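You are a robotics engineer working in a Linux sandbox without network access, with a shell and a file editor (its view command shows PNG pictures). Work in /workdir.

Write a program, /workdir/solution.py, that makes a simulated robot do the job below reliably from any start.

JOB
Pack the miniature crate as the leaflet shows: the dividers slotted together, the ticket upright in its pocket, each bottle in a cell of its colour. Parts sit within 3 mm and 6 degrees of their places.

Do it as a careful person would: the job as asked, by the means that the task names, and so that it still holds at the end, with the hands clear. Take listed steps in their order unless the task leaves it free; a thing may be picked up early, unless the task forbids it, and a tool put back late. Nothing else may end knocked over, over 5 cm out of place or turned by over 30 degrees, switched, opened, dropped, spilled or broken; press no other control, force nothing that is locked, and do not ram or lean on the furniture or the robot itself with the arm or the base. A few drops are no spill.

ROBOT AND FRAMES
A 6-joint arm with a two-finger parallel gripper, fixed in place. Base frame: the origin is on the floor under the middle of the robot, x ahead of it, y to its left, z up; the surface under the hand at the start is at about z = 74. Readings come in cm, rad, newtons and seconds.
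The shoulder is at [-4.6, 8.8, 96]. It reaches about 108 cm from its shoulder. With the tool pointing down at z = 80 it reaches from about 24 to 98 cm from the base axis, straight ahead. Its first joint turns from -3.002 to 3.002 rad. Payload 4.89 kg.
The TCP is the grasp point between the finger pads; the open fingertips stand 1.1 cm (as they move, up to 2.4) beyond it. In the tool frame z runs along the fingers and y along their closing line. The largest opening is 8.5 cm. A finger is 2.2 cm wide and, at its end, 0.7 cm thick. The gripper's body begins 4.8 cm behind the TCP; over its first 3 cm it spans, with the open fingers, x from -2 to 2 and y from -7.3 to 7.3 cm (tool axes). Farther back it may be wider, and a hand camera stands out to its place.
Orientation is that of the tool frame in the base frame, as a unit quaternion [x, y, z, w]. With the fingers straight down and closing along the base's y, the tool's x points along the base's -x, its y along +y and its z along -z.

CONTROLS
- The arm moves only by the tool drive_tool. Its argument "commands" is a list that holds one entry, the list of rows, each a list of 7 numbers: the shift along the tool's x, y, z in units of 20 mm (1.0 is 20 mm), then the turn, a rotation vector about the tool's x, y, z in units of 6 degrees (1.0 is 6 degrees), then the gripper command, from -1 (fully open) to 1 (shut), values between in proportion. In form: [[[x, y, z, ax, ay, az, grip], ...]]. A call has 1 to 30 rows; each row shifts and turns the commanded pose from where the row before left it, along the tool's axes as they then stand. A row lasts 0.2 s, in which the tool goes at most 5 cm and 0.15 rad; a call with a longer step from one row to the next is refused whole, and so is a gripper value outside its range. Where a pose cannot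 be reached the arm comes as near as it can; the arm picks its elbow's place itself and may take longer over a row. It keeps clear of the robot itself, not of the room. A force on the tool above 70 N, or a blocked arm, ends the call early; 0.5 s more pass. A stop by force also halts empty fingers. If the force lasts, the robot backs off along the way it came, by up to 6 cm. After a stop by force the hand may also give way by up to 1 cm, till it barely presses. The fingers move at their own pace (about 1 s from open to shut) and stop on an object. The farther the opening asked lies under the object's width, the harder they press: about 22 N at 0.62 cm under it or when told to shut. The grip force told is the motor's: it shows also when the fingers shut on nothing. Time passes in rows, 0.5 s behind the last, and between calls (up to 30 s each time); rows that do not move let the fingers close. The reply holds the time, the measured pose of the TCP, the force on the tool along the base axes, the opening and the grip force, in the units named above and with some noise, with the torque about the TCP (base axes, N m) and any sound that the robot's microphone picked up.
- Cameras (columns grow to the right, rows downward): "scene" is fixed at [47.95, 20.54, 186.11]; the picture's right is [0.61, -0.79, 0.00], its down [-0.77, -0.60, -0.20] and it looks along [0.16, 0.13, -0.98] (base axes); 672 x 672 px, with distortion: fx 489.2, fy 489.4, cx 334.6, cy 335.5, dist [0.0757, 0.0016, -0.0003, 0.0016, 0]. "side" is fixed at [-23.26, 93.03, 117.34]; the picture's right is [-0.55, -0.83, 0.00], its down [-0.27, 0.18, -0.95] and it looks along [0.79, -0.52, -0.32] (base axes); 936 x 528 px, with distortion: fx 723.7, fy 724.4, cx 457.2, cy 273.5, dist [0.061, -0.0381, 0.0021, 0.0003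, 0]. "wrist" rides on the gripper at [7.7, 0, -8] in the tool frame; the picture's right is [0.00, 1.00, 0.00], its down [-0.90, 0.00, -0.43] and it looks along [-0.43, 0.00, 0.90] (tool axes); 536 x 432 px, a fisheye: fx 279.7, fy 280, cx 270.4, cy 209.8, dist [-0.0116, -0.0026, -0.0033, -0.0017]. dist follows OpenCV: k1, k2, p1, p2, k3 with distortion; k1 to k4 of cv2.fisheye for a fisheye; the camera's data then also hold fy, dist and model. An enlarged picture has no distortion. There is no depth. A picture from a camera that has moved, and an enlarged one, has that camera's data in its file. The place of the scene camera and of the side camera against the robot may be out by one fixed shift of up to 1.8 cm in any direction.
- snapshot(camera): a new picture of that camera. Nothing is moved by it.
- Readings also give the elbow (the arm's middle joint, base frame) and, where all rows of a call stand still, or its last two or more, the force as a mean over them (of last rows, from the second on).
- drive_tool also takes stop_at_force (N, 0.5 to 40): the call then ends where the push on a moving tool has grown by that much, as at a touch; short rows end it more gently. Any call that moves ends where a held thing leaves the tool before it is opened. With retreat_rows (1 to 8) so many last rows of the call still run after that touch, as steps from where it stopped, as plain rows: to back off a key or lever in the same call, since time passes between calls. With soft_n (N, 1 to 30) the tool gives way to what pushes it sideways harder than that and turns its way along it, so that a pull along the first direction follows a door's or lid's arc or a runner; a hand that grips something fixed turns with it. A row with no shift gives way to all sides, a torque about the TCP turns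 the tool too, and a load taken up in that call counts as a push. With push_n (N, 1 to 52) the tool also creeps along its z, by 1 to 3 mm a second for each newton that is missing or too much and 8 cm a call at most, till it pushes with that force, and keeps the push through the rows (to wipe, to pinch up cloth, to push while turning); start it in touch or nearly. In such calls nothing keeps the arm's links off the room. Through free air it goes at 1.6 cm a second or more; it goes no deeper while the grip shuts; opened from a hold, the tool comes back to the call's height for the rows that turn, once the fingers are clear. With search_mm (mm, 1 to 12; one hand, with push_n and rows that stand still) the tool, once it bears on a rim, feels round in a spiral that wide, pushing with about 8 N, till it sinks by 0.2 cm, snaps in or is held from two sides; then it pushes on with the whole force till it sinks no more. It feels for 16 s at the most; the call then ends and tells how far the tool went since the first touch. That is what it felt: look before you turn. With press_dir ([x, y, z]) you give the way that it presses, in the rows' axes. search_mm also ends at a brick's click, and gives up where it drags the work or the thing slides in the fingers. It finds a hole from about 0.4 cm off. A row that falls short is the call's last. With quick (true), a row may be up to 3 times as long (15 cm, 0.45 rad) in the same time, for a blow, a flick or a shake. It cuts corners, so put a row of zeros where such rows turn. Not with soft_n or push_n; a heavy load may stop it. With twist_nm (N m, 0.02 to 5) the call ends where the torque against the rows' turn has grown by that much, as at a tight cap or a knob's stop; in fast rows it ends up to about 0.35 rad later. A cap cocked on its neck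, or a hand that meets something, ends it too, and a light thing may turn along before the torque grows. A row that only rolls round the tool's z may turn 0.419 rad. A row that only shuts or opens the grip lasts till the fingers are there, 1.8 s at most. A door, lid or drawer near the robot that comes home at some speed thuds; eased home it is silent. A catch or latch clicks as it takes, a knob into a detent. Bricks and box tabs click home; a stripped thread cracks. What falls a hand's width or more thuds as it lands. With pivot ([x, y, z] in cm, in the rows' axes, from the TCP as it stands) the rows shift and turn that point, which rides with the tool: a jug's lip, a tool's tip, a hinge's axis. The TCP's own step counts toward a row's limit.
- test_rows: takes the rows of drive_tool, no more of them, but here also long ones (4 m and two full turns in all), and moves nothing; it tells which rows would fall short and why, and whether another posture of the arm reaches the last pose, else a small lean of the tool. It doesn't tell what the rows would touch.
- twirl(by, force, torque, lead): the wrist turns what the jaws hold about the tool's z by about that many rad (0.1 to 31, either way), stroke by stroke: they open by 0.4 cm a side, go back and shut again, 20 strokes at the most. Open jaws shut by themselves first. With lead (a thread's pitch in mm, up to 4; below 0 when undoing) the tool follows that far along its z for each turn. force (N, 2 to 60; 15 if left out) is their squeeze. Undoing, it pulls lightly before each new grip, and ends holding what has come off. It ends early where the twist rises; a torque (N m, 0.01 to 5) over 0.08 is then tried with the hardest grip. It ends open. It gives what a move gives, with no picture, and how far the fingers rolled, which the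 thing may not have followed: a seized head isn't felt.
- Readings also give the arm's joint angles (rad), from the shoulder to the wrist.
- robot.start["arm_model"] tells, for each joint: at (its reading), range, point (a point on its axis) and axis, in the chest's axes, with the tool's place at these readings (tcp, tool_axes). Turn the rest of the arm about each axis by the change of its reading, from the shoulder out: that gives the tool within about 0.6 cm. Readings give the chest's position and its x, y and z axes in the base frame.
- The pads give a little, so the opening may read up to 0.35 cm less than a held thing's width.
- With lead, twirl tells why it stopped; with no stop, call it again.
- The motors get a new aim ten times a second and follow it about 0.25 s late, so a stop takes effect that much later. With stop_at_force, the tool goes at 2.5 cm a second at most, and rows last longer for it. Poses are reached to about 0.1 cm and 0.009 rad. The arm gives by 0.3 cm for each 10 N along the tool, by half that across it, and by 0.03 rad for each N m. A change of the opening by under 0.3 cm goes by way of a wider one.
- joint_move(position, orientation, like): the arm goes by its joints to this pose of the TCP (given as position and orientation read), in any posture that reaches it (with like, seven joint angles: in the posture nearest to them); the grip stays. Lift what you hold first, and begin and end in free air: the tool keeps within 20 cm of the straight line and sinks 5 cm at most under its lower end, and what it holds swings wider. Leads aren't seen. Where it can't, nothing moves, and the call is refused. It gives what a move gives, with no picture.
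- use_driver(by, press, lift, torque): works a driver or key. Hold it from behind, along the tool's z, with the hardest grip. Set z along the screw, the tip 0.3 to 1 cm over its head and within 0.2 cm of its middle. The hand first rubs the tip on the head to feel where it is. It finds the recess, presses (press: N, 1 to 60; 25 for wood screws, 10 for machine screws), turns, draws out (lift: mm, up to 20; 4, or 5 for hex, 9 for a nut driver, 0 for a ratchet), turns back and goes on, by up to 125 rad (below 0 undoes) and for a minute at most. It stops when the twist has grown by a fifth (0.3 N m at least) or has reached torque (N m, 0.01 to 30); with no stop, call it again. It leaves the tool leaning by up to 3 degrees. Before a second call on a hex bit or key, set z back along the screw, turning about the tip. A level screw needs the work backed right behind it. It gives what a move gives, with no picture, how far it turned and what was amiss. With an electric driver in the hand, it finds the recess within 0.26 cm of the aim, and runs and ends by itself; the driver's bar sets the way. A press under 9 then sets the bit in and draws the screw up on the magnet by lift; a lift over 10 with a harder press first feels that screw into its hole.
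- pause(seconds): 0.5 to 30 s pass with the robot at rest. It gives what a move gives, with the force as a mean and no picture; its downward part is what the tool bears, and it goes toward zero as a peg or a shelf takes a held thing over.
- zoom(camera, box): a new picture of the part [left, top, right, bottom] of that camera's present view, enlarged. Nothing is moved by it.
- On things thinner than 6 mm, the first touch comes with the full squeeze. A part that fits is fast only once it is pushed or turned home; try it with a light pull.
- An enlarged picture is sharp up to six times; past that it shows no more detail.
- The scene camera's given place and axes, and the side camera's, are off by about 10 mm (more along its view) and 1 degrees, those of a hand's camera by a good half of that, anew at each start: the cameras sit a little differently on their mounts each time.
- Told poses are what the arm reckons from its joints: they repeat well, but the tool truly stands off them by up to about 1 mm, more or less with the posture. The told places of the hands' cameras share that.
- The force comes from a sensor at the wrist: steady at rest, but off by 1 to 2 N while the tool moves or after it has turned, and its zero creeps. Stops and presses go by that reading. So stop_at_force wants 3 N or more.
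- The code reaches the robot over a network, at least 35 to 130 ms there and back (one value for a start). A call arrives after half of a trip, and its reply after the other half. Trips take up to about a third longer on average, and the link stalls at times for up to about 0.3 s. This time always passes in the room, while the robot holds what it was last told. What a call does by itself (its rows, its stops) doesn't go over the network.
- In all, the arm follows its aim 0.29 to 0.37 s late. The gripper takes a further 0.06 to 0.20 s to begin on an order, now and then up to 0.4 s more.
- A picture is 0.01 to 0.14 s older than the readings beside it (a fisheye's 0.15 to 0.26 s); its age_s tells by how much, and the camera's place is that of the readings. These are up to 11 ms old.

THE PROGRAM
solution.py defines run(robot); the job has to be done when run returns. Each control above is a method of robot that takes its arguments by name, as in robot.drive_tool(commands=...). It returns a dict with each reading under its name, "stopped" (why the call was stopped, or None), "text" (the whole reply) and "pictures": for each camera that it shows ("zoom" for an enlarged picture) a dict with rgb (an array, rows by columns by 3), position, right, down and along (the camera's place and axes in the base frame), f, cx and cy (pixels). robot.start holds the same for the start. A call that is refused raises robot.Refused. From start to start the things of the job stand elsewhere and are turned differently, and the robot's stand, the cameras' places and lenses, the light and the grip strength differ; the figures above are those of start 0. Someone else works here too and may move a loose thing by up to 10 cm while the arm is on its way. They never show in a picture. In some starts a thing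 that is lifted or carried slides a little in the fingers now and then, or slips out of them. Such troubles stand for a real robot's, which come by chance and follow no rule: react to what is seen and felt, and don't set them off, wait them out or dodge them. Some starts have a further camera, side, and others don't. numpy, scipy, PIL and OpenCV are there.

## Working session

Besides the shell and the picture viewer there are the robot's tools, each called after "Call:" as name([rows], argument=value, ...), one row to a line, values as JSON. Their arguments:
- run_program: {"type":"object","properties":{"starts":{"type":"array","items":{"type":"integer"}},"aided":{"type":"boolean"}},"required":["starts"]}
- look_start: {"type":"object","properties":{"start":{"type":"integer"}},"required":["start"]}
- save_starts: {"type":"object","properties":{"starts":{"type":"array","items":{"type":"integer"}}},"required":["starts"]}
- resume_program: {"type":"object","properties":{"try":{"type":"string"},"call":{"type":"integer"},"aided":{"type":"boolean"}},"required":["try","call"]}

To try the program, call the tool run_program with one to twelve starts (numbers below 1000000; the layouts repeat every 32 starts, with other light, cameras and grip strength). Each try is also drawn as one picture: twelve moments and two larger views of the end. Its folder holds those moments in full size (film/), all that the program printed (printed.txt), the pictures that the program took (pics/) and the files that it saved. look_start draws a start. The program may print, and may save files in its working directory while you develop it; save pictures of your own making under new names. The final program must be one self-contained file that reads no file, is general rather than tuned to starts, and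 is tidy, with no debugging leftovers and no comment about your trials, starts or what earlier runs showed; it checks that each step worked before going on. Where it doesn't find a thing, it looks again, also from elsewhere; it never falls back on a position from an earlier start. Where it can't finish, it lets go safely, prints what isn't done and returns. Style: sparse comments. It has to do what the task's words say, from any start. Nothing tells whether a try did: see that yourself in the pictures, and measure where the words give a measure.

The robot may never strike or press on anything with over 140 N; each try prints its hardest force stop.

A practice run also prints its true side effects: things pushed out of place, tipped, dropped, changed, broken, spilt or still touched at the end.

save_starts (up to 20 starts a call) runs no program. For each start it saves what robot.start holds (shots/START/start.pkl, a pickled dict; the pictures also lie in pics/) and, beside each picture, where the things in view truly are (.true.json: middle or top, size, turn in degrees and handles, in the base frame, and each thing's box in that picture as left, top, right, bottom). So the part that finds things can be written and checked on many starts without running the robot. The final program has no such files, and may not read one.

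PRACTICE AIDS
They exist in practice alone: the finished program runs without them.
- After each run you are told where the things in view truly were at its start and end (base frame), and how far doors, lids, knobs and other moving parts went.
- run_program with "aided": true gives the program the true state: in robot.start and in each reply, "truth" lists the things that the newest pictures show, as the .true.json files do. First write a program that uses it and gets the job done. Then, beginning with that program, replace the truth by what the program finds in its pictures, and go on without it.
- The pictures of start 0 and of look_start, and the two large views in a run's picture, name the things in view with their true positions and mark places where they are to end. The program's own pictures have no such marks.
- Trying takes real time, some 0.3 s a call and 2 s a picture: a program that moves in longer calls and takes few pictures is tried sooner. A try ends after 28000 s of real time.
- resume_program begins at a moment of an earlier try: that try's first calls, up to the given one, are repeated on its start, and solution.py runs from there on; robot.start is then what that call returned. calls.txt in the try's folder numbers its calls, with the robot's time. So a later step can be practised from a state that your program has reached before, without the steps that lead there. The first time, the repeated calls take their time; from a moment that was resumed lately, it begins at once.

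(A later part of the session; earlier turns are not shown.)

```bash
cd /workdir/dev; cat p5_job.py
```

```text
# Handling

class Hands(Bench):
    def take(self, thing, grip, opening, width):
        """From above the thing: straddles it, grips it and checks that it is as wide as it should be."""
        arm, grasp = self.arm, thing.pose * grip
        above = self.kin.eased(grasp.shifted(3.6 * UP))
        if np.linalg.norm(turn_of(arm.aim.R.T @ above.R)) > 0.35 or flat_distance(arm.aim.p, above.p) > 2.5:
            self.travel(above, rest=0)
        arm.opening = opening
        arm.move(above, step=2.5, rest=1)
        blocked = arm.move(grasp, step=0.5, touch=6) and arm.pose.p[2] > grasp.p[2] + 0.3
        if blocked or abs(arm.fingers(0) - width) > 0.12 + 0.1 * width:
            arm.fingers(opening)
            arm.move(above, step=1.5)
            raise Mishap(f"the fingers missed the {thing.name}")
        self.hold(thing, arm.pose.inverse() * thing.pose, 0.35 * width)

    def hold(self, thing, held, least_width):
        self.load, self.held, self.source = thing, held, thing.pose
        self.arm.least_width = least_width

    def bring(self, pose, **options):
        """Moves the held thing to a pose."""
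        return self.arm.move(pose * self.held.inverse(), **options)

    def gap(self, seat):
        return (self.arm.pose * self.held).p[2] - seat.p[2]

    def let_go(self, opening, way=UP):
        self.load.pose = self.arm.pose * self.held
        self.load = self.held = None
        self.arm.fingers(opening)
        self.arm.move(self.kin.eased(self.arm.aim.shifted(4 * way)), step=1.5, free=False)

    def lower_onto(self, pose):
        """Carries the held thing to a pose and lowers it till it bears on what is there."""
        self.travel(pose * self.held.inverse(), rest=0)
        self.bring(pose.shifted(3 * UP), step=1.5)
        self.bring(pose.shifted(-1.2 * UP), step=0.2, touch=5)

    def passable(self, poses, opening, obstacles, margin=0.2):
        """Whether the hand can come down to the first of the poses and go through them all."""
        poses = [*poses[::-1], *(self.kin.eased(poses[0].shifted(rise * UP)) for rise in (2, 4, 7))]
        return self.kin.reaches(*poses) and all(self.room(pose, opening, obstacles) > margin for pose in poses)

    def free_place(self, opening, *choices):
        """A pose for the held thing, from the first choice of poses that fits a bare spot of the table with room for the hand."""
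        self.arm.move(self.aloft(self.arm.aim), step=1.5)
        view, obstacles = self.look("scene"), self.obstacles()
        spots = sorted(self.front(box(span(-24, 24, 3), span(-21, 9, 3), (0,))), key=lambda spot: flat_distance(spot, self.front([0, -15, 0])))
        roll = self.kin.solve(self.arm.aim)[1]
        for poses, margin, spot in itertools.product(choices, (4.0, 2.0), spots):
            options = [pose.shifted(spot) for pose in poses]
            for pose in sorted(options, key=lambda pose: abs(self.kin.solve(pose * self.held.inverse())[1] - roll)):
                hand, shadow = pose * self.held.inverse(), pose(self.load.skin[::3]) * [1, 1, 0]
                around = at_height(hand.p, TABLE) + lathe([(0, margin), (0, 1.75 * margin)])
                if (min(view.share("table", shadow + TABLE * UP), view.share("table", around)) > 0.95
                        and cdist(shadow, obstacles * [1, 1, 0]).min() > margin
                        and self.kin.reaches(hand) and self.passable([hand.shifted(UP)], opening, obstacles, 1.05)):
                    return pose
        raise Trouble("there is no free place on the table")

    def set_down(self, *choices):
        thing, opening = self.load, self.arm.width + 1.4
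        place = self.free_place(opening, *choices)
        self.lower_onto(place)
        self.let_go(opening, -self.arm.aim.R[:, 2])
        thing.pose = place

    def put_back(self):
        thing = self.load
        self.lower_onto(self.source)
        self.let_go(self.arm.width + 0.9)
        thing.pose = self.source

    def note_drop(self):
        if isinstance(self.load, Part):
            self.load.pose = (self.arm.pose * self.held).at(TABLE + 6)
        else:
            self.dropped = self.load
        self.load = self.held = None


STEEP, FLAT, PINCH_LEAN = 0.6, 0.99, 0.3


def edge_grip(x, depth, flip, lean):
    """A grip across a plate's thickness, in its frame, with the fingertips that deep below the top edge."""
    R = tool(flip, lean)
    return Pose(np.array([x, 0, 1.1 * abs(np.sin(lean)) - depth]) - fingertip(0) * R[:, 2], R)


def flat_pose(plate, middle, yaw):
    """A plate lying flat, its top edge towards yaw."""
    return Pose(middle, rot((yaw + np.pi / 2) * UP) @ rot([np.pi / 2, 0, 0])) * Pose(-plate.middle)


class Fallen(Hands):
    """Gets a plate that leans or lies back into the fingers. Where a finger fits under its top edge it is hooked
    there; a flat one is first laid over a ledge, and one that allows neither is pushed to where it does."""

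    def locate_plate(self, part):
        plate = part.plate
        self.tag = 'fallen'

        def known():
            wood = [self.rack(RACK)] + [other.pose(other.plate.corners) for other in self.parts if other is not part]
            return [bottle.pose(BOTTLE_HULL) for bottle in self.bottles] + wood * (plate is not TICKET)

        sightings = (find_patch(view, stray_map(view, plate, known() + [self.leaflet(LEAFLET_SKIN)]), self.crate, 5)
                     for view in self.lookouts())
        for attempt, centre in enumerate(itertools.chain([part.pose(plate.middle)], sightings)):
            views = []
            for yaw in self.rack.yaw + 0.3 + 0.6 * attempt + np.arange(4 * (centre is not None)) * np.pi / 2:
                if self.view_from(at_height(centre, TABLE + 26) - 13.5 * heading(yaw), yaw, 0.1):
                    views.append(self.look(points=at_height(centre, TABLE) + lathe([(0, 14), (7, 14)])))
                    self.notice_bottles(views[-1])
            if len(views) < 2:
                continue
            if flat_distance(centre, self.rack.p) < 20 and not self.refit_rack(views):
                self.locate_rack()
                self.refit_rack(views)
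            pose = find_plate(views, plate, centre, known())
            if pose:
                dbg('NOTE found', plate.name, self.rack.inverse()(pose(plate.middle)).round(1), 'slope', np.degrees(np.arcsin(pose.R[2, 2])).round(), 'roll', pose.R[2, 0].round(2))
                self.log_truth(plate.name, pose(plate.middle))
                part.pose = flat_pose(plate, pose(plate.middle), bearing(pose.R[:, 2])) if pose.R[2, 1] > 0.9993 else pose
                self.refit_rack(views, [pose(plate.corners)])
                return
        raise Trouble(f"the {part.name} was not found")

    def plan_hook(self, plate, pose, obstacles):
        """How far the plate has to be raised, the opening, the grip and the hand's way: under the top edge,
        then up until shutting the fingers lays the plate along the pads."""
        end = plate.length / 2 - 1.2
        raised = lambda angle: pose * Pose(plate.foot, rot([-angle, 0, 0])) * Pose(-plate.foot)
        options = itertools.product(np.radians([0, 15, 30, 38, 45, 52]), (0, -end, end), (0, -0.3, 0.3), (2.1, 1.6), (0, np.pi))
        for rise, x, lean, depth, flip in sorted(options, key=lambda o: o[0] + 0.1 * abs(o[1]) + abs(o[2]) - 0.5 * o[3]):
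            R = raised(rise).R
            if R[2, 2] < 0.5 or R[2, 1] < -0.1:
                continue
            opening = max(1.5, 0.5 + (0.8 + depth * np.sin(rise)) / np.cos(rise))
            grip, play = edge_grip(x, depth, flip, lean), (opening - plate.thickness) / 2
            way = [Pose(pose.p, R) * grip.shifted([0, play - 0.5, back]) for back in (depth + 1.5, 1.5, 0)]
            for angle in np.linspace(0, max(0, rise - play / plate.height), 4) if rise else ():
                way.append(Pose(raised(angle).p, R) * grip.shifted([0, play, 0]))
            if self.passable(way, opening, obstacles):
                dbg('hook plan rise', np.degrees(rise).round(), 'x', x, 'lean', lean, 'depth', depth, 'opening', round(opening, 1))
                return rise + abs(lean) - depth, opening, grip, way
        return None

    def hook(self, part, edge):
        """Takes the plate by its top edge or its foot, given as a pose in the plate's frame; False if there is no room."""
        arm, plate = self.arm, part.plate
        plan = self.plan_hook(plate, part.pose * edge, self.obstacles(part))
        if not plan:
            return False
        _, opening, grip, way = plan
        dbg('NOTE hook')
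        self.travel(way[0], rest=0)
        arm.opening = opening
        arm.move(way[0], step=1.5, rest=3)
        if not arm.move(way[2], step=0.4, touch=6):
            arm.move(*way[2:], step=0.4, touch=8)
            if 0.4 * plate.thickness < arm.fingers(0) < plate.thickness + 0.2:
                self.hold(part, (edge * grip).inverse(), 0.35 * plate.thickness)
                return True
            arm.fingers(opening)
        arm.move(arm.aim * Pose([0, 0, -3.5]), step=1.0)
        raise Mishap(f"the fingers missed the fallen {part.name}")

    def lay_down(self):
        """Lays the held plate on the table, as flat as the grip allows."""
        dbg('NOTE lay down')
        tilted = Pose(np.zeros(3), rot([np.pi / 2 + 0.8 * (self.held.R[2, 2] > 0.5), 0, 0]))
        self.set_down([standing(0, 0, 0.15, yaw) * tilted for yaw in self.crate.yaw + np.arange(12) * np.pi / 6])

    def pinches(self, plate, pose, obstacles):
        """The grips across a low plate's narrow way, with the corners of the fingertips, that the hand has room for."""
        crosswise = plate.length < plate.height
        if pose.R[2, 1] < (0.7 if crosswise else FLAT):
            return {}
        along = np.array([0, 0, 1.0] if crosswise else [0.2 * plate.length, 0, 0])
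        middle = plate.middle + [0, 1.1 * np.sin(PINCH_LEAN) - plate.thickness / 2, 0]
        turns = [rot([-np.pi / 2, 0, 0]) @ tool(flip + crosswise * np.pi / 2, lean) for lean in (-PINCH_LEAN, PINCH_LEAN) for flip in (0, np.pi)]
        grips = [Pose(middle + side * along - fingertip(plate.narrow) * R[:, 2], R) for side in (0, 1, -1) for R in turns]
        return {i: grip for i, grip in enumerate(grips)
                if self.passable([(pose * grip).shifted(0.3 * UP)], plate.narrow + 0.9, obstacles, 0.1)}

    def ledges(self, plate, obstacles):
        """Poses in which the plate lies firmly on the rack, the crate or the plates in them, its top edge jutting out."""
        for (base, half), side in itertools.product([(self.rack, RACK_HALF), (self.rack, (SHORT.length / 2, RACK_HALF[1])),
                                                     (self.rack, (LONG.length / 2, RACK_HALF[1])), (self.crate, CRATE_HALF)], range(4)):
            edge = base * standing(0, 0, 0, side * np.pi / 2)
            for along in (0, 2, -2, 4, -4, 6, -6, 8, -8)[:9 if base is self.rack and side % 2 == 0 else 1]:
                middle = edge([half[side % 2] + 2.0 - plate.height / 2, along, 0])
                out, aside, z = Pose(middle, edge.R).inverse()(obstacles).T
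                beyond = np.maximum(abs(out) - plate.height / 2, abs(aside) - plate.length / 2)
                top = z[beyond < 0.4].max(initial=0)
                bearing_points = np.float32(np.c_[out, aside][(beyond < -0.15) & (z > top - 0.12)])
                foot = bearing_points[bearing_points[:, 0] < 0.9 - plate.height / 2, 1]
                if (len(foot) and foot.min() < -1 and foot.max() > 1
                        and cv2.pointPolygonTest(cv2.convexHull(bearing_points), (0, 0), True) > 0.45):
                    yield flat_pose(plate, middle + (top + plate.thickness / 2) * UP, edge.yaw)

    def lay_on_ledge(self, part):
        arm, plate, obstacles = self.arm, part.plate, self.obstacles(part)
        grips = self.pinches(plate, part.pose, obstacles)
        if not grips:
            return False
        options = []
        for ledge in self.ledges(plate, obstacles):
            shared = grips.keys() & self.pinches(plate, ledge, obstacles).keys()
            plan = shared and self.plan_hook(plate, ledge, obstacles)
            if plan:
                options.append((plan[0], grips[min(shared)], ledge))
        if not options:
            raise Trouble(f"there is no ledge from which to take the fallen {part.name}")
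        _, grip, ledge = min(options, key=lambda option: option[0])
        dbg('NOTE pinch; ledge', self.rack.inverse()(ledge(plate.middle)).round(1), self.crate.inverse()(ledge(plate.middle)).round(1))
        grasp, opening = part.pose * grip, plate.narrow + 0.9
        self.travel(grasp, rest=0)
        arm.opening = opening
        arm.move(grasp.shifted(1.2 * UP), step=1.5, rest=3)
        if arm.move(grasp.shifted(-0.6 * UP), step=0.15, touch=6):
            arm.move(arm.aim.shifted((fingertip(opening) - fingertip(plate.narrow)) * grasp.R[:, 2] - 0.06 * UP), rest=1, free=False)
        if arm.fingers(plate.narrow - 0.7) < plate.narrow - 0.35:
            arm.fingers(opening)
            raise Mishap(f"the fingers missed the fallen {part.name}")
        self.hold(part, arm.pose.inverse() * part.pose, plate.narrow - 0.45)
        arm.move(arm.aim.shifted(UP), step=0.4, free=False)
        self.lower_onto(ledge)
        self.let_go(opening)
        return True

    def strokes(self, plate, pose):
        """Pushes of the shut fingertips, against the end of a leaning plate or on the face of a flat one:
        where they start, how far they go and where the plate ends."""
        lowest = pose(plate.corners)[:, 2].min()
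        if pose.R[2, 1] < FLAT:
            for length, side in itertools.product((2, 3.3, 4.3, 5.4, 16), (1, -1)):
                way = side * unit(at_height(pose.R[:, 0], 0))
                spot = pose(plate.middle - 0.14 * plate.height * np.sign(pose.R[2, 2]) * UP) - (plate.length / 2 + 1.9) * way
                yield at_height(spot, max(lowest + 0.3, spot[2] - 0.7)), (length + 0.55) * way, pose.shifted(length * way)
        ways = [heading(pose.yaw + turn) for turn in np.arange(16) * np.pi / 8] if pose.R[2, 1] > 0.96 else []
        flat = flat_pose(plate, at_height(pose(plate.middle), lowest + 0.2), bearing(pose.R[:, 2]))
        for length, way in itertools.product((2.5, 4, 6, 9, 12, 16), sorted(ways, key=lambda way: way @ (pose.p - self.kin.foot))):
            if way @ pose.R[:, 1] > -0.02:
                yield pose(plate.middle), length * way, flat.shifted(length * way)

    def plan_shove(self, plate, pose, obstacles):
        """The shortest stroke after which the plate can be taken, or else a long one that gets it clear."""
        higher = obstacles[obstacles[:, 2] > pose(plate.corners)[:, 2].min() + 0.4]
        gap = lambda there: cdist(there(plate.skin[::2]), higher).min()
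        takeable = lambda end: self.plan_hook(plate, end, obstacles) if end.R[2, 2] > STEEP else self.pinches(plate, end, obstacles)
        for far, (spot, stroke, end) in itertools.product((False, True), self.strokes(plate, pose)):
            length = np.linalg.norm(stroke)
            if (length > 15) == far and (far or takeable(end)):
                shares = span(0, 1, 2.0 / length)
                if min(gap(pose.shifted(share * stroke)) for share in shares) < min(0.5, gap(pose) - 0.3):
                    continue
                for yaw in pose.yaw + np.array([1, -1, 0, 2]) * np.pi / 2:
                    tips = [spot + share * stroke for share in shares]
                    R = max((self.kin.eased(Pose(tip + 3 * UP, tool(yaw))).R for tip in tips), key=lambda R: R[2, 2])
                    way = [Pose(tip - fingertip(0) * R[:, 2], R) for tip in tips]
                    if self.passable([at.shifted(0.8 * UP) for at in way], 0, obstacles, 0.1):
                        return way, end
        return None

    def shove(self, part):
        arm, plan = self.arm, self.plan_shove(part.plate, part.pose, self.obstacles(part))
        if not plan:
            raise Trouble(f"the fallen {part.name} cannot be taken")
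        way, end = plan
        on_face = flat_distance(way[0]([0, 0, fingertip(0)]), part.pose(part.plate.middle)) < 1
        dbg('NOTE shove on_face', on_face, (way[-1].p - way[0].p).round(1))
        self.travel(way[0], rest=0)
        arm.opening = 0
        arm.move(way[0].shifted(2.5 * UP), step=1.0, rest=3)
        if arm.move(way[0].shifted(-0.6 * UP * on_face), step=0.25, touch=6) and not on_face:
            arm.move(arm.aim.shifted(0.15 * UP), rest=1)
        arm.move(arm.aim.shifted(way[-1].p - way[0].p), step=0.4, rest=2, **({"push": 4} if on_face else {"touch": 8}))
        arm.move(self.kin.eased(arm.aim.shifted(4 * UP)), step=1.0)
        part.pose = end


class Plates(Fallen):
    def plate_grips(self, plate):
        """Grips on the top edge in the plate's frame, each with a cost that is least for the firmest."""
        depths = (2.1,) if plate is TICKET else (3.0, 2.2, 1.5)
        for lean in np.radians([0, -10, 10, -20, 20, -30, -40, -50]):
            for depth, flip in itertools.product(depths, (0, np.pi)):
                slant = (depth - 1.1 * abs(np.sin(lean))) * np.tan(lean) * (0.5 if plate is LONG else 1)
                x = np.cos(flip) * (1.55 if plate is TICKET else slant)
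                yield abs(lean) + 0.1 * (lean > 0) - 0.15 * depth, edge_grip(x, depth, flip, lean)

    def plan_plate(self, part):
        """The best grip and seat (a divider fits either way round) that are within reach and clear of all else."""
        obstacles = self.obstacles(part)
        seats = [part.seat] if part.plate is TICKET and part.place == "rack" else [part.seat, part.seat * HALF_TURN]
        roll = self.kin.solve(self.arm.aim)[1]
        options = []
        for (cost, grip), seat, tilt in itertools.product(self.plate_grips(part.plate), seats, (0, 0.07, -0.07, 0.14, -0.14, 0.24, -0.24)):
            tilted = Pose([0, 0, -1], rot([tilt, 0, 0])) * Pose([0, 0, 1]) * grip
            a, b = part.pose * tilted, self.crate * seat * grip
            if self.kin.reaches(a, a.shifted(1.5 * UP), b, b.shifted(9 * UP)):
                turns = abs(self.kin.solve(a)[1] - self.kin.solve(b)[1]) + 0.5 * abs(self.kin.solve(a)[1] - roll)
                options.append((cost + 8 * abs(tilt) + 0.03 * turns, grip, tilted, seat))
        for _, grip, tilted, seat in sorted(options, key=lambda option: option[0]):
            if min(self.room(part.pose * tilted, 2.0, obstacles), self.room(self.crate * seat * grip, 1.2, obstacles)) > 0.12:
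                dbg('plan', part.name, grip.p.round(2), 'lean', np.degrees(np.arccos(-grip.R[2, 2])).round(), 'tilt', turn_of(grip.R.T @ tilted.R).round(2))
                return grip, tilted, seat
        raise Trouble(f"the {part.name} is out of reach")

    def see_standing(self, part, leeway):
        """Looks at a plate from above and corrects its pose; tells whether it stands there, give or take the leeway."""
        plate = part.plate
        self.arm.opening = 6.0
        self.travel(part.pose * self.plan_plate(part)[1])
        self.tag = plate.name + ' hover'
        view = self.look(points=part.pose(plate.corners * [1 + 3.5 / plate.length, 15, 1]))
        showing = plate.upper(plate.height - (RACK_TOP - RACK_FLOOR) * (plate is TICKET))
        fit = Fit([view], showing, part.pose, np.array([1.0, 0.6, 0.03, 0.02, 0, 0.04]), (1.0, 0.8, 0.6, 0.3, 0.15), in_sight)
        dbg('plate', plate.name, np.round(fit.shift, 3), round(fit.support, 2), np.round(fit.pose.p, 2), np.degrees(fit.pose.yaw))
        self.log_truth(plate.name, fit.pose([0, 0, -plate.height / 2]))
        stands = fit.support > 0.55 and cdist(fit.pose(plate.corners), part.pose(plate.corners)).diagonal().max() < leeway
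        if stands:
            part.pose = standing(*fit.pose([0, 0, -plate.height + 1])[:2], part.pose.p[2], fit.pose.yaw)
        return stands

    def pick_plate(self, part):
        """Takes the plate, wherever it is, and returns the way round in which it is to sit in the crate."""
        if self.load and self.held.R[2, 2] < -0.5:
            return self.regrip(part)
        if self.load:
            self.lay_down()
        if part.place == "rack" and not self.see_standing(part, 0.7):
            self.locate_rack()
            if not self.see_standing(part, 1.2):
                part.place = "loose"
        for _ in range(8 * (part.place == "loose")):
            self.locate_plate(part)
            if part.pose.R[2, 2] > 0.997:
                break
            if self.hook(part, Pose(np.zeros(3))):
                return self.regrip(part)
            if self.lay_on_ledge(part):
                continue
            if self.hook(part, part.plate.upturned):
                self.lay_down()
            else:
                self.shove(part)
        if part.pose.R[2, 2] <= 0.997:
            raise Mishap(f"the {part.name} stays out of reach")
        grip, tilted, seat = self.plan_plate(part)
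        part.place = "loose"
        self.take(part, tilted, 2.0, part.plate.thickness)
        self.held = grip.inverse()
        self.arm.move(self.kin.eased(self.arm.aim.shifted(2.0 * UP)), step=0.7, free=False)
        return seat

    def regrip(self, part):
        """Stands the held plate on the table between the loosened fingers, which levels it, and grips it anew."""
        arm, plate = self.arm, part.plate
        place = self.free_place(1.0, [standing(0, 0, plate.height, yaw) for yaw in self.crate.yaw + np.arange(8) * np.pi / 4])
        self.lower_onto(place)
        dbg('NOTE regrip', round(self.gap(place), 2))
        part.pose = place
        grip, _, seat = self.plan_plate(part)
        if (place * grip).R[:, 1] @ arm.pose.R[:, 1] < 0:
            part.pose = place * HALF_TURN
        self.load = self.held = None
        arm.fingers(plate.thickness + 0.45)
        arm.move(part.pose * grip, step=0.5, rest=2, touch=8)
        if arm.fingers(0) < 0.4 * plate.thickness:
            raise Mishap(f"the fingers lost the {part.name}")
        self.hold(part, arm.aim.inverse() * part.pose, 0.35 * plate.thickness)
        return seat

    def check_held_plate(self, seat, slack):
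        """One picture of the held plate and the crate together, so that the camera's errors cancel.
        Tells whether the plate was about where it was thought to be."""
        plate = self.load.plate
        pose = self.aloft(seat * self.held.inverse())
        eye = pose(HAND_CAMERA)
        end = min(((pose * self.held)([side * plate.length / 2, 0, -plate.height]) for side in (-1, 1)), key=lambda p: flat_distance(p, eye))
        backdrop = eye + (end - eye) * (TABLE + 3.4 - eye[2]) / (end[2] - eye[2])
        wanted = np.clip(self.crate.inverse()(eye + seat.p - backdrop)[:2], 3 - CRATE_HALF, CRATE_HALF - 3)
        self.travel(pose.shifted((self.crate([*wanted, 0]) - eye) * [1, 1, 0]))
        expected = self.arm.pose * self.held
        self.tag = plate.name + ' check'
        view = self.look(points=np.r_[self.crate(CRATE * [1.1, 1.15, 1]), expected(plate.corners * [1.1, 1, 0.5])])
        wood = [part.pose(part.plate.corners) for part in self.parts if part.place == "crate" and plate is not TICKET]
        fit = Fit([view], plate.upper(plate.height), expected, np.array([slack, 0.05, 0.2, 0.01, 0.003, 0.01]),
                  (4 * slack, 0.3, 0.15, 0.1), lambda view, pose, points, tint: ~hidden(view, points, wood))
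        dbg('held', plate.name, fit.shift.round(3), round(fit.support, 2))
        self.log_truth(plate.name, fit.pose([0, 0, -plate.height / 2]))
        if fit.support > 0.5:
            self.held = self.held.nudged(fit.shift * [1, 1, 0, 1, 0, 1])
        self.refit_crate(view, [fit.pose(plate.corners)])
        return abs(fit.shift[0]) < 0.45

    def feel(self, seat, zero):
        """The force on the held plate in the seat's axes, and its moment about the middle of the lower edge."""
        force, torque = np.split(self.arm.wrench - zero, 2)
        middle = (self.arm.pose * self.held)([0, 0, -self.load.plate.height])
        return force @ seat.R, (torque + np.cross(self.arm.pose.p - middle, force)) @ seat.R[:, 1]

    def feel_way_in(self, seat, top, mouth, inside):
        """Lowers the plate in small steps, giving way wherever it catches. top, mouth and inside are heights over the
        seat: where it is free, where it can first catch, and where it is guided. Returns the corrected seat or None."""
        arm, plate, height = self.arm, self.load.plate, mouth + 0.5
        self.bring(seat.shifted(top * UP), step=1.5, rest=2)
        if self.bring(seat.shifted(height * UP), step=0.14, touch=3):
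            height = self.gap(seat) + 0.5
        self.bring(seat.shifted(height * UP), rest=3, free=False)
        zero, offset, catches, guesses = arm.wrench, np.zeros(3), 0, 0
        while height > inside:
            height -= 0.14
            self.bring(seat * Pose(offset + height * UP), rest=2, free=False)
            force, moment = self.feel(seat, zero)
            dbg('   feel', round(height, 2), offset.round(2), force.round(1), round(moment, 1), (seat.inverse() * arm.pose * self.held).p.round(2))
            if force[2] < 2.4:
                if np.linalg.norm(force) < 0.8:
                    arm.trust_reading()
                    zero = 0.7 * zero + 0.3 * arm.wrench
                offset[:2] += 0.025 * np.sign(force[:2]) * np.maximum(abs(force[:2]) - 0.8, 0)
                continue
            catches += 1
            if catches > 10 or abs(offset).max() > 0.7:
                return None
            height = self.gap(seat) + 0.28
            self.bring(seat * Pose(offset + height * UP), rest=1, free=False)
            cue = np.array([force[0] + moment / (plate.length / 2) * (plate is not TICKET), force[1]]) / force[2]
            if (abs(cue) > (0.5, 0.4)).any():
                offset[:2] += 0.09 * np.sign(cue) * (abs(cue) > (0.5, 0.4))
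            else:
                guesses += 1
                side = np.sign(moment + 1e-3) if guesses == 1 else -side
                offset[int(plate is not TICKET)] = side * 0.13 * ((guesses + 1) // 2)
            self.bring(seat * Pose(offset + height * UP), rest=1)
        return seat * Pose(offset)

    def insert_plate(self, seat):
        """Tells whether the held plate went home."""
        plate = self.load.plate
        if plate is TICKET:
            outward, below_rim = -self.crate.R[:, 1], RIM - POCKET_FLOOR - 0.3
            past_rim = seat.shifted(0.3 * outward + below_rim * UP)
            self.bring(past_rim.shifted(3.5 * UP), step=1.5, rest=1)
            if self.bring(past_rim, step=0.25, touch=4):
                return False
            seat = self.feel_way_in(seat.shifted(0.04 * outward), below_rim, POCKET_TOP - POCKET_FLOOR, 1.3)
        else:
            mouth = (RIM if plate is LONG else GRID_TOP - 0.2) - FLOOR
            seat = self.feel_way_in(seat, mouth + 3.0, mouth, RIM - FLOOR - 0.9)
        for force in (6, 14) if seat else ():
            self.bring(seat.shifted(-0.15 * UP), step=0.3, touch=force)
            dbg('gap', self.gap(seat))
            if self.gap(seat) < 0.8:
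                break
        return bool(seat) and self.gap(seat) < (1.2 if plate is TICKET else 2.5)

    def seated(self, part, view):
        seat, plate = self.crate * part.seat, part.plate
        cover = [bottle.pose(BOTTLE_HULL) for bottle in self.packed.values()]
        top_edge = lambda view, pose, points, tint: (pose.inverse()(points)[:, 2] > -0.1) & ~hidden(view, points, cover)
        fit = Fit([view], plate.upper(0.5), seat, np.array([0.1, 0.15, 0.3, 0, 0.04, 0.01]), (0.4, 0.2, 0.1), top_edge)
        edge = fit.pose(box(span(0.3, plate.length - 0.3) - plate.length / 2, (0,), (0,)))
        shows = (sample(view.tint(plate.tint), view.project(edge)) > LEAST_STEP[plate.tint]).mean()
        dbg('seated', part.name, fit.shift.round(3), round(fit.support, 2), round(shows, 2))
        self.log_truth(part.name, seat([0, 0, -part.plate.height / 2]))
        return shows > 0.7 and fit.support > 0.3 and abs(fit.shift[2]) < 0.35 and abs(fit.shift[4]) < 0.05

    def fit_plate(self, part):
        slack = 0.15 if part.place == "rack" else 0.3
        seat = self.pick_plate(part)
        for _ in range(4):
            if self.check_held_plate(self.crate * seat, slack):
                break
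        if not self.insert_plate(self.crate * seat):
            raise Mishap(f"the {part.name} does not enter")
        self.let_go(1.2)
        self.tag = part.name + ' placed'
        if not any(self.seated(part, self.look_into_crate(turn)) for turn in (0, 1, 2)):
            raise Mishap(f"the {part.name} is not seated")
        part.pose, part.place = self.crate * part.seat, "crate"
```

```bash
cd /workdir/dev; cat p6_job.py
```

```text
class Bottles(Hands):
    def cap_grip(self, yaw, lean):
        R = tool(yaw, lean)
        return Pose(np.array([0, 0, BOTTLE_H - 1.1]) - (fingertip(2 * CAP_R) - 1.0) * R[:, 2], R)

    def best_grip(self, foot, leans, opening, obstacles):
        """The cap grip on a bottle standing here that is in reach, has room and needs the least lean and turn."""
        roll, options = self.kin.solve(self.arm.aim)[1], []
        for lean, yaw in itertools.product(leans, self.crate.yaw + np.arange(24) * np.pi / 12):
            grip = self.cap_grip(yaw, lean)
            pose = Pose(foot) * grip
            if self.kin.reaches(pose, pose.shifted(3 * UP)):
                options.append((abs(lean) + 0.15 * (lean > 0) + 0.04 * abs(self.kin.solve(pose)[1] - roll), lean, grip))
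        best = (np.inf, None, None)
        for cost, lean, grip in sorted(options, key=lambda option: option[0]):
            if cost < best[0]:
                pose = Pose(foot) * grip
                room = min(self.room(self.kin.eased(pose.shifted(rise * UP)), opening, obstacles) for rise in (0, 5))
                if room > 0.05:
                    best = min(best, (cost + 0.5 * max(0, 1 - room) ** 2, lean, grip), key=lambda option: option[0])
        return best[1:]

    def choose_bottle(self, colour):
        if not any(bottle.colour == colour for bottle in self.bottles):
            self.survey()
        wanted = [bottle for bottle in self.bottles if bottle.colour == colour]
        if not wanted:
            raise Trouble(f"no {colour} bottle was found")
        return min(wanted, key=lambda bottle: flat_distance(bottle.middle, self.crate.p) + 30 * bottle.failures)

    def grip_for(self, bottle, opening=3.6):
        leans = np.radians([0, -8, 8, -16, 16, -24, 24, -32, -40, -46, -52])
        lean, grip = self.best_grip(bottle.pose.p, leans, opening, self.obstacles(bottle))
        if not grip:
            raise Mishap(f"no grip on the {bottle.name} is within reach")
        return lean, grip

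    def sight_bottle(self, bottle):
        """Goes above a bottle and finds its exact pose."""
        for _ in range(3):
            expected, upright = bottle.middle, bottle.upright
            if upright:
                self.arm.opening = 6.0
                self.travel(self.aloft(Pose(bottle.pose.p) * self.grip_for(bottle)[1]).shifted(2.5 * UP))
            else:
                self.view_from(expected + 23 * UP, bearing(expected - self.kin.foot) + np.arange(4) * np.pi / 2, -0.2)
            self.tag = 'bottle hover'
            view = self.look(points=at_height(expected, TABLE) + lathe([(0, 9), (10, 7)]))
            if bottle not in self.notice_bottles(view):
                if bottle in self.bottles:
                    self.bottles.remove(bottle)
                self.notice_bottles(self.look())
                raise Mishap(f"the {bottle.name} is not where it was")
            if flat_distance(bottle.middle, expected) < 2 and bottle.upright == upright:
                break
        sigma = np.array([1, 1, 0, 0, 0, 0] if bottle.upright else [0, 1, 1, 0.2, 0, 0])
        fit = Fit([view], bottle.pieces, bottle.pose, sigma, (0.6, 0.3, 0.15), bottle_edges)
        dbg('fit', round(bottle.score, 2), np.round(fit.shift, 2), round(fit.support, 2), 'moved', (fit.pose([0, 0, 4.9]) - expected).round(1))
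        self.log_truth(bottle.colour, fit.pose([0, 0, 4.9]))
        bottle.pose = fit.pose

    def stand_up(self, bottle):
        """Grips a fallen bottle aslant and stands it on a free spot, or else lays it where that can be done."""
        obstacles, yaw = self.obstacles(bottle), bearing(bottle.pose.R[:, 2])
        spots = ((4.6, BOTTLE_R), (3.2, BOTTLE_R), (1.8, BOTTLE_R), (8.9, CAP_R))
        for slant, play, (along, radius), flip in itertools.product(np.radians([45, 52, 38, 30, 15, 0, -15, -30, -45]), (1.7, 0.7), spots, (0, 1)):
            R = tool(yaw + flip * np.pi, slant if flip else -slant)
            depth = min(0.7 * radius, (BOTTLE_R - 0.3 - 1.1 * abs(np.sin(slant))) / np.cos(slant))
            grasp = Pose(bottle.pose([0, 0, along]) - (fingertip(2 * radius) - depth) * R[:, 2], R)
            if self.passable([grasp], 2 * radius + play, obstacles, 0.05):
                break
        else:
            raise Mishap(f"the fallen {bottle.name} cannot be gripped")
        dbg('NOTE stand up', np.degrees(slant), flip, play, along)
        self.take(bottle, bottle.pose.inverse() * grasp, 2 * radius + play, 2 * radius)
        yaws = self.crate.yaw + np.arange(12) * np.pi / 6
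        upright = [standing(0, 0, 0, yaw) for yaw in yaws if slant > 0.5]
        self.set_down(upright, [lying(BOTTLE_R * UP, yaw) for yaw in yaws])

    def clear_crate(self, bottle):
        """Looks for a dropped bottle on and in the crate and, if it is there, takes it to the table."""
        self.tag = 'stray'
        view = self.look_into_crate()
        on_top = [found.pose for found in find_bottles(view, TABLE + GRID_TOP, self.packed_caps())
                  if not found.upright and found.colour == bottle.colour and self.over_crate(found.middle)]
        empty = [Pose(self.crate(foot)) for cell, foot in enumerate(CELLS) if cell not in self.packed]
        inside = [pose for pose in empty if cap_shows(view, pose)]
        dbg('NOTE strays', len(on_top), len(inside))
        if on_top:
            views = [view, self.look_into_crate(1), self.look_into_crate(2)]
            fit = Fit(views, bottle.pieces, on_top[0], np.array([1, 1, 1, 0.2, 0.2, 0]), (0.8, 0.5, 0.3, 0.15), bottle_edges)
            dbg('NOTE on top', fit.shift.round(2), round(fit.support, 2))
            self.log_truth(bottle.colour, fit.pose([0, 0, 4.9]))
            bottle.pose = fit.pose
            self.stand_up(bottle)
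        elif inside:
            bottle.pose = inside[0]
            self.take(bottle, self.grip_for(bottle, 2.7)[1], 2.7, 2 * CAP_R)
            self.set_down([standing(0, 0, 0, yaw) for yaw in np.arange(12) * np.pi / 6])

    def lower_into_cell(self, seat):
        """Tells whether the held bottle went in."""
        self.travel(seat * self.held.inverse(), rest=0)
        for offset in ((0, 0), (0.3, 0), (-0.3, 0), (0, 0.3), (0, -0.3)):
            aim = seat.shifted(self.crate.R[:, :2] @ offset)
            self.bring(aim.shifted((GRID_TOP + 1.6) * UP), step=1.5, rest=2)
            if not self.bring(aim.shifted(4.6 * UP), step=0.25, touch=5):
                self.bring(aim.shifted(-0.15 * UP), step=0.45, touch=6)
            dbg('gap', self.gap(seat))
            if self.gap(seat) < 2.0:
                return True
        return False

    def upright_bottle(self, colour):
        """A bottle of that colour, seen standing just now."""
        if self.load:
            self.put_back()
        if self.dropped:
            self.clear_crate(self.dropped)
            self.dropped = None
            self.survey()
        bottle = self.choose_bottle(colour)
        bottle.failures += 1
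        for _ in range(4):
            self.sight_bottle(bottle)
            if bottle.upright:
                return bottle
            self.stand_up(bottle)
        raise Mishap(f"the {bottle.name} does not stay standing")

    def fill_cell(self, cell, colour):
        arm, bottle = self.arm, self.upright_bottle(colour)
        lean, grip = self.grip_for(bottle)
        foot = self.crate(CELLS[cell])
        _, placing = self.best_grip(foot, [lean], 2.7, self.obstacles(bottle))
        if not placing:
            raise Mishap("the hand has no room at the cell")
        self.take(bottle, grip, 3.6, 2 * CAP_R)
        if not self.lower_into_cell(standing(*foot, bearing(placing.R[:, 1]) - bearing(grip.R[:, 1]))):
            raise Mishap(f"the {bottle.name} does not enter its cell")
        self.dropped = bottle
        self.let_go(2.7)
        bottle.pose = Pose(foot)
        arm.opening = 6.0
        arm.move(self.kin.eased(arm.aim.shifted(3 * UP)), rest=2)
        self.tag = 'bottle placed'
        if not (cap_shows(self.look(points=self.crate(CRATE * [1.1, 1.2, 1.8])), bottle.pose)
                or any(cap_shows(self.look_into_crate(turn), bottle.pose) for turn in (0, 1))):
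            raise Mishap(f"the {bottle.name} is not in its cell")
        self.log_truth(bottle.colour, bottle.middle)
        self.dropped = None
        self.bottles.remove(bottle)
        self.packed[cell] = bottle


class Job(Plates, Bottles):
    def insist(self, step, *things):
        """Makes attempts at a step until one ends without a mishap."""
        for attempt in range(10):
            try:
                if attempt:
                    self.arm.move(self.aloft(self.arm.aim), step=1.5)
                return step(*things)
            except Mishap as mishap:
                print(f"Trying again: {mishap}.")
                dbg('MISHAP', mishap, 'call', self.robot.calls)
                if isinstance(mishap, Slipped):
                    self.note_drop()
        raise Trouble("too many attempts went wrong")

    def audit(self):
        """Looks the crate over and strikes off what is not in its place any more."""
        self.tag = 'audit'
        views, ticket = [self.look_into_crate(turn) for turn in (0, 1, 2)], self.parts[-1]
        self.packed = {cell: bottle for cell, bottle in self.packed.items() if any(cap_shows(view, bottle.pose) for view in views)}
        if not any(self.seated(ticket, view) for view in views):
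            ticket.place = "loose"

    def undone(self):
        names = [f"the {part.name}" for part in self.parts if part.place != "crate"]
        return names + [f"the bottle in row {cell // 4 + 1}, place {cell % 4 + 1}" for cell in range(12) if cell not in self.packed]

    def pack(self):
        self.insist(self.locate_crate)
        plan = self.insist(self.read_plan)
        self.insist(self.locate_rack)
        self.insist(self.survey)
        for _ in range(2):
            for part in self.parts:
                if part.place != "crate":
                    self.insist(self.fit_plate, part)
            for cell, colour in enumerate(plan):
                if cell not in self.packed:
                    self.insist(self.fill_cell, cell, colour)
            self.insist(self.audit)
            if not self.undone():
                return

    def withdraw(self):
        """Puts down whatever is still held and takes the hand up and away."""
        if self.load:
            self.put_back()
        self.arm.move(self.aloft(self.arm.aim), step=1.5)
        self.arm.opening = FULL_OPEN
        self.travel(self.home)


#D
class Counted:
    def __init__(self, robot):
        self.inner, self.calls, self.last = robot, 0, robot.start
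        self.start, self.Refused = robot.start, robot.Refused

    def __getattr__(self, name):
        def call(**options):
            self.calls += 1
            self.last = getattr(self.inner, name)(**options)
            return self.last
        return call
#E


def run(robot):
    #D
    robot = Counted(robot)
    #E
    job = Job(robot)
    for step in (job.pack, lambda: job.insist(job.withdraw)):
        try:
            step()
        except Exception as problem:
            print(f"Stopped: {problem}.")
            #D
            import traceback
            dbg(traceback.format_exc())
            #E
    print(f"Not in place: {', '.join(job.undone())}." if job.undone() else "The crate is packed.")
```

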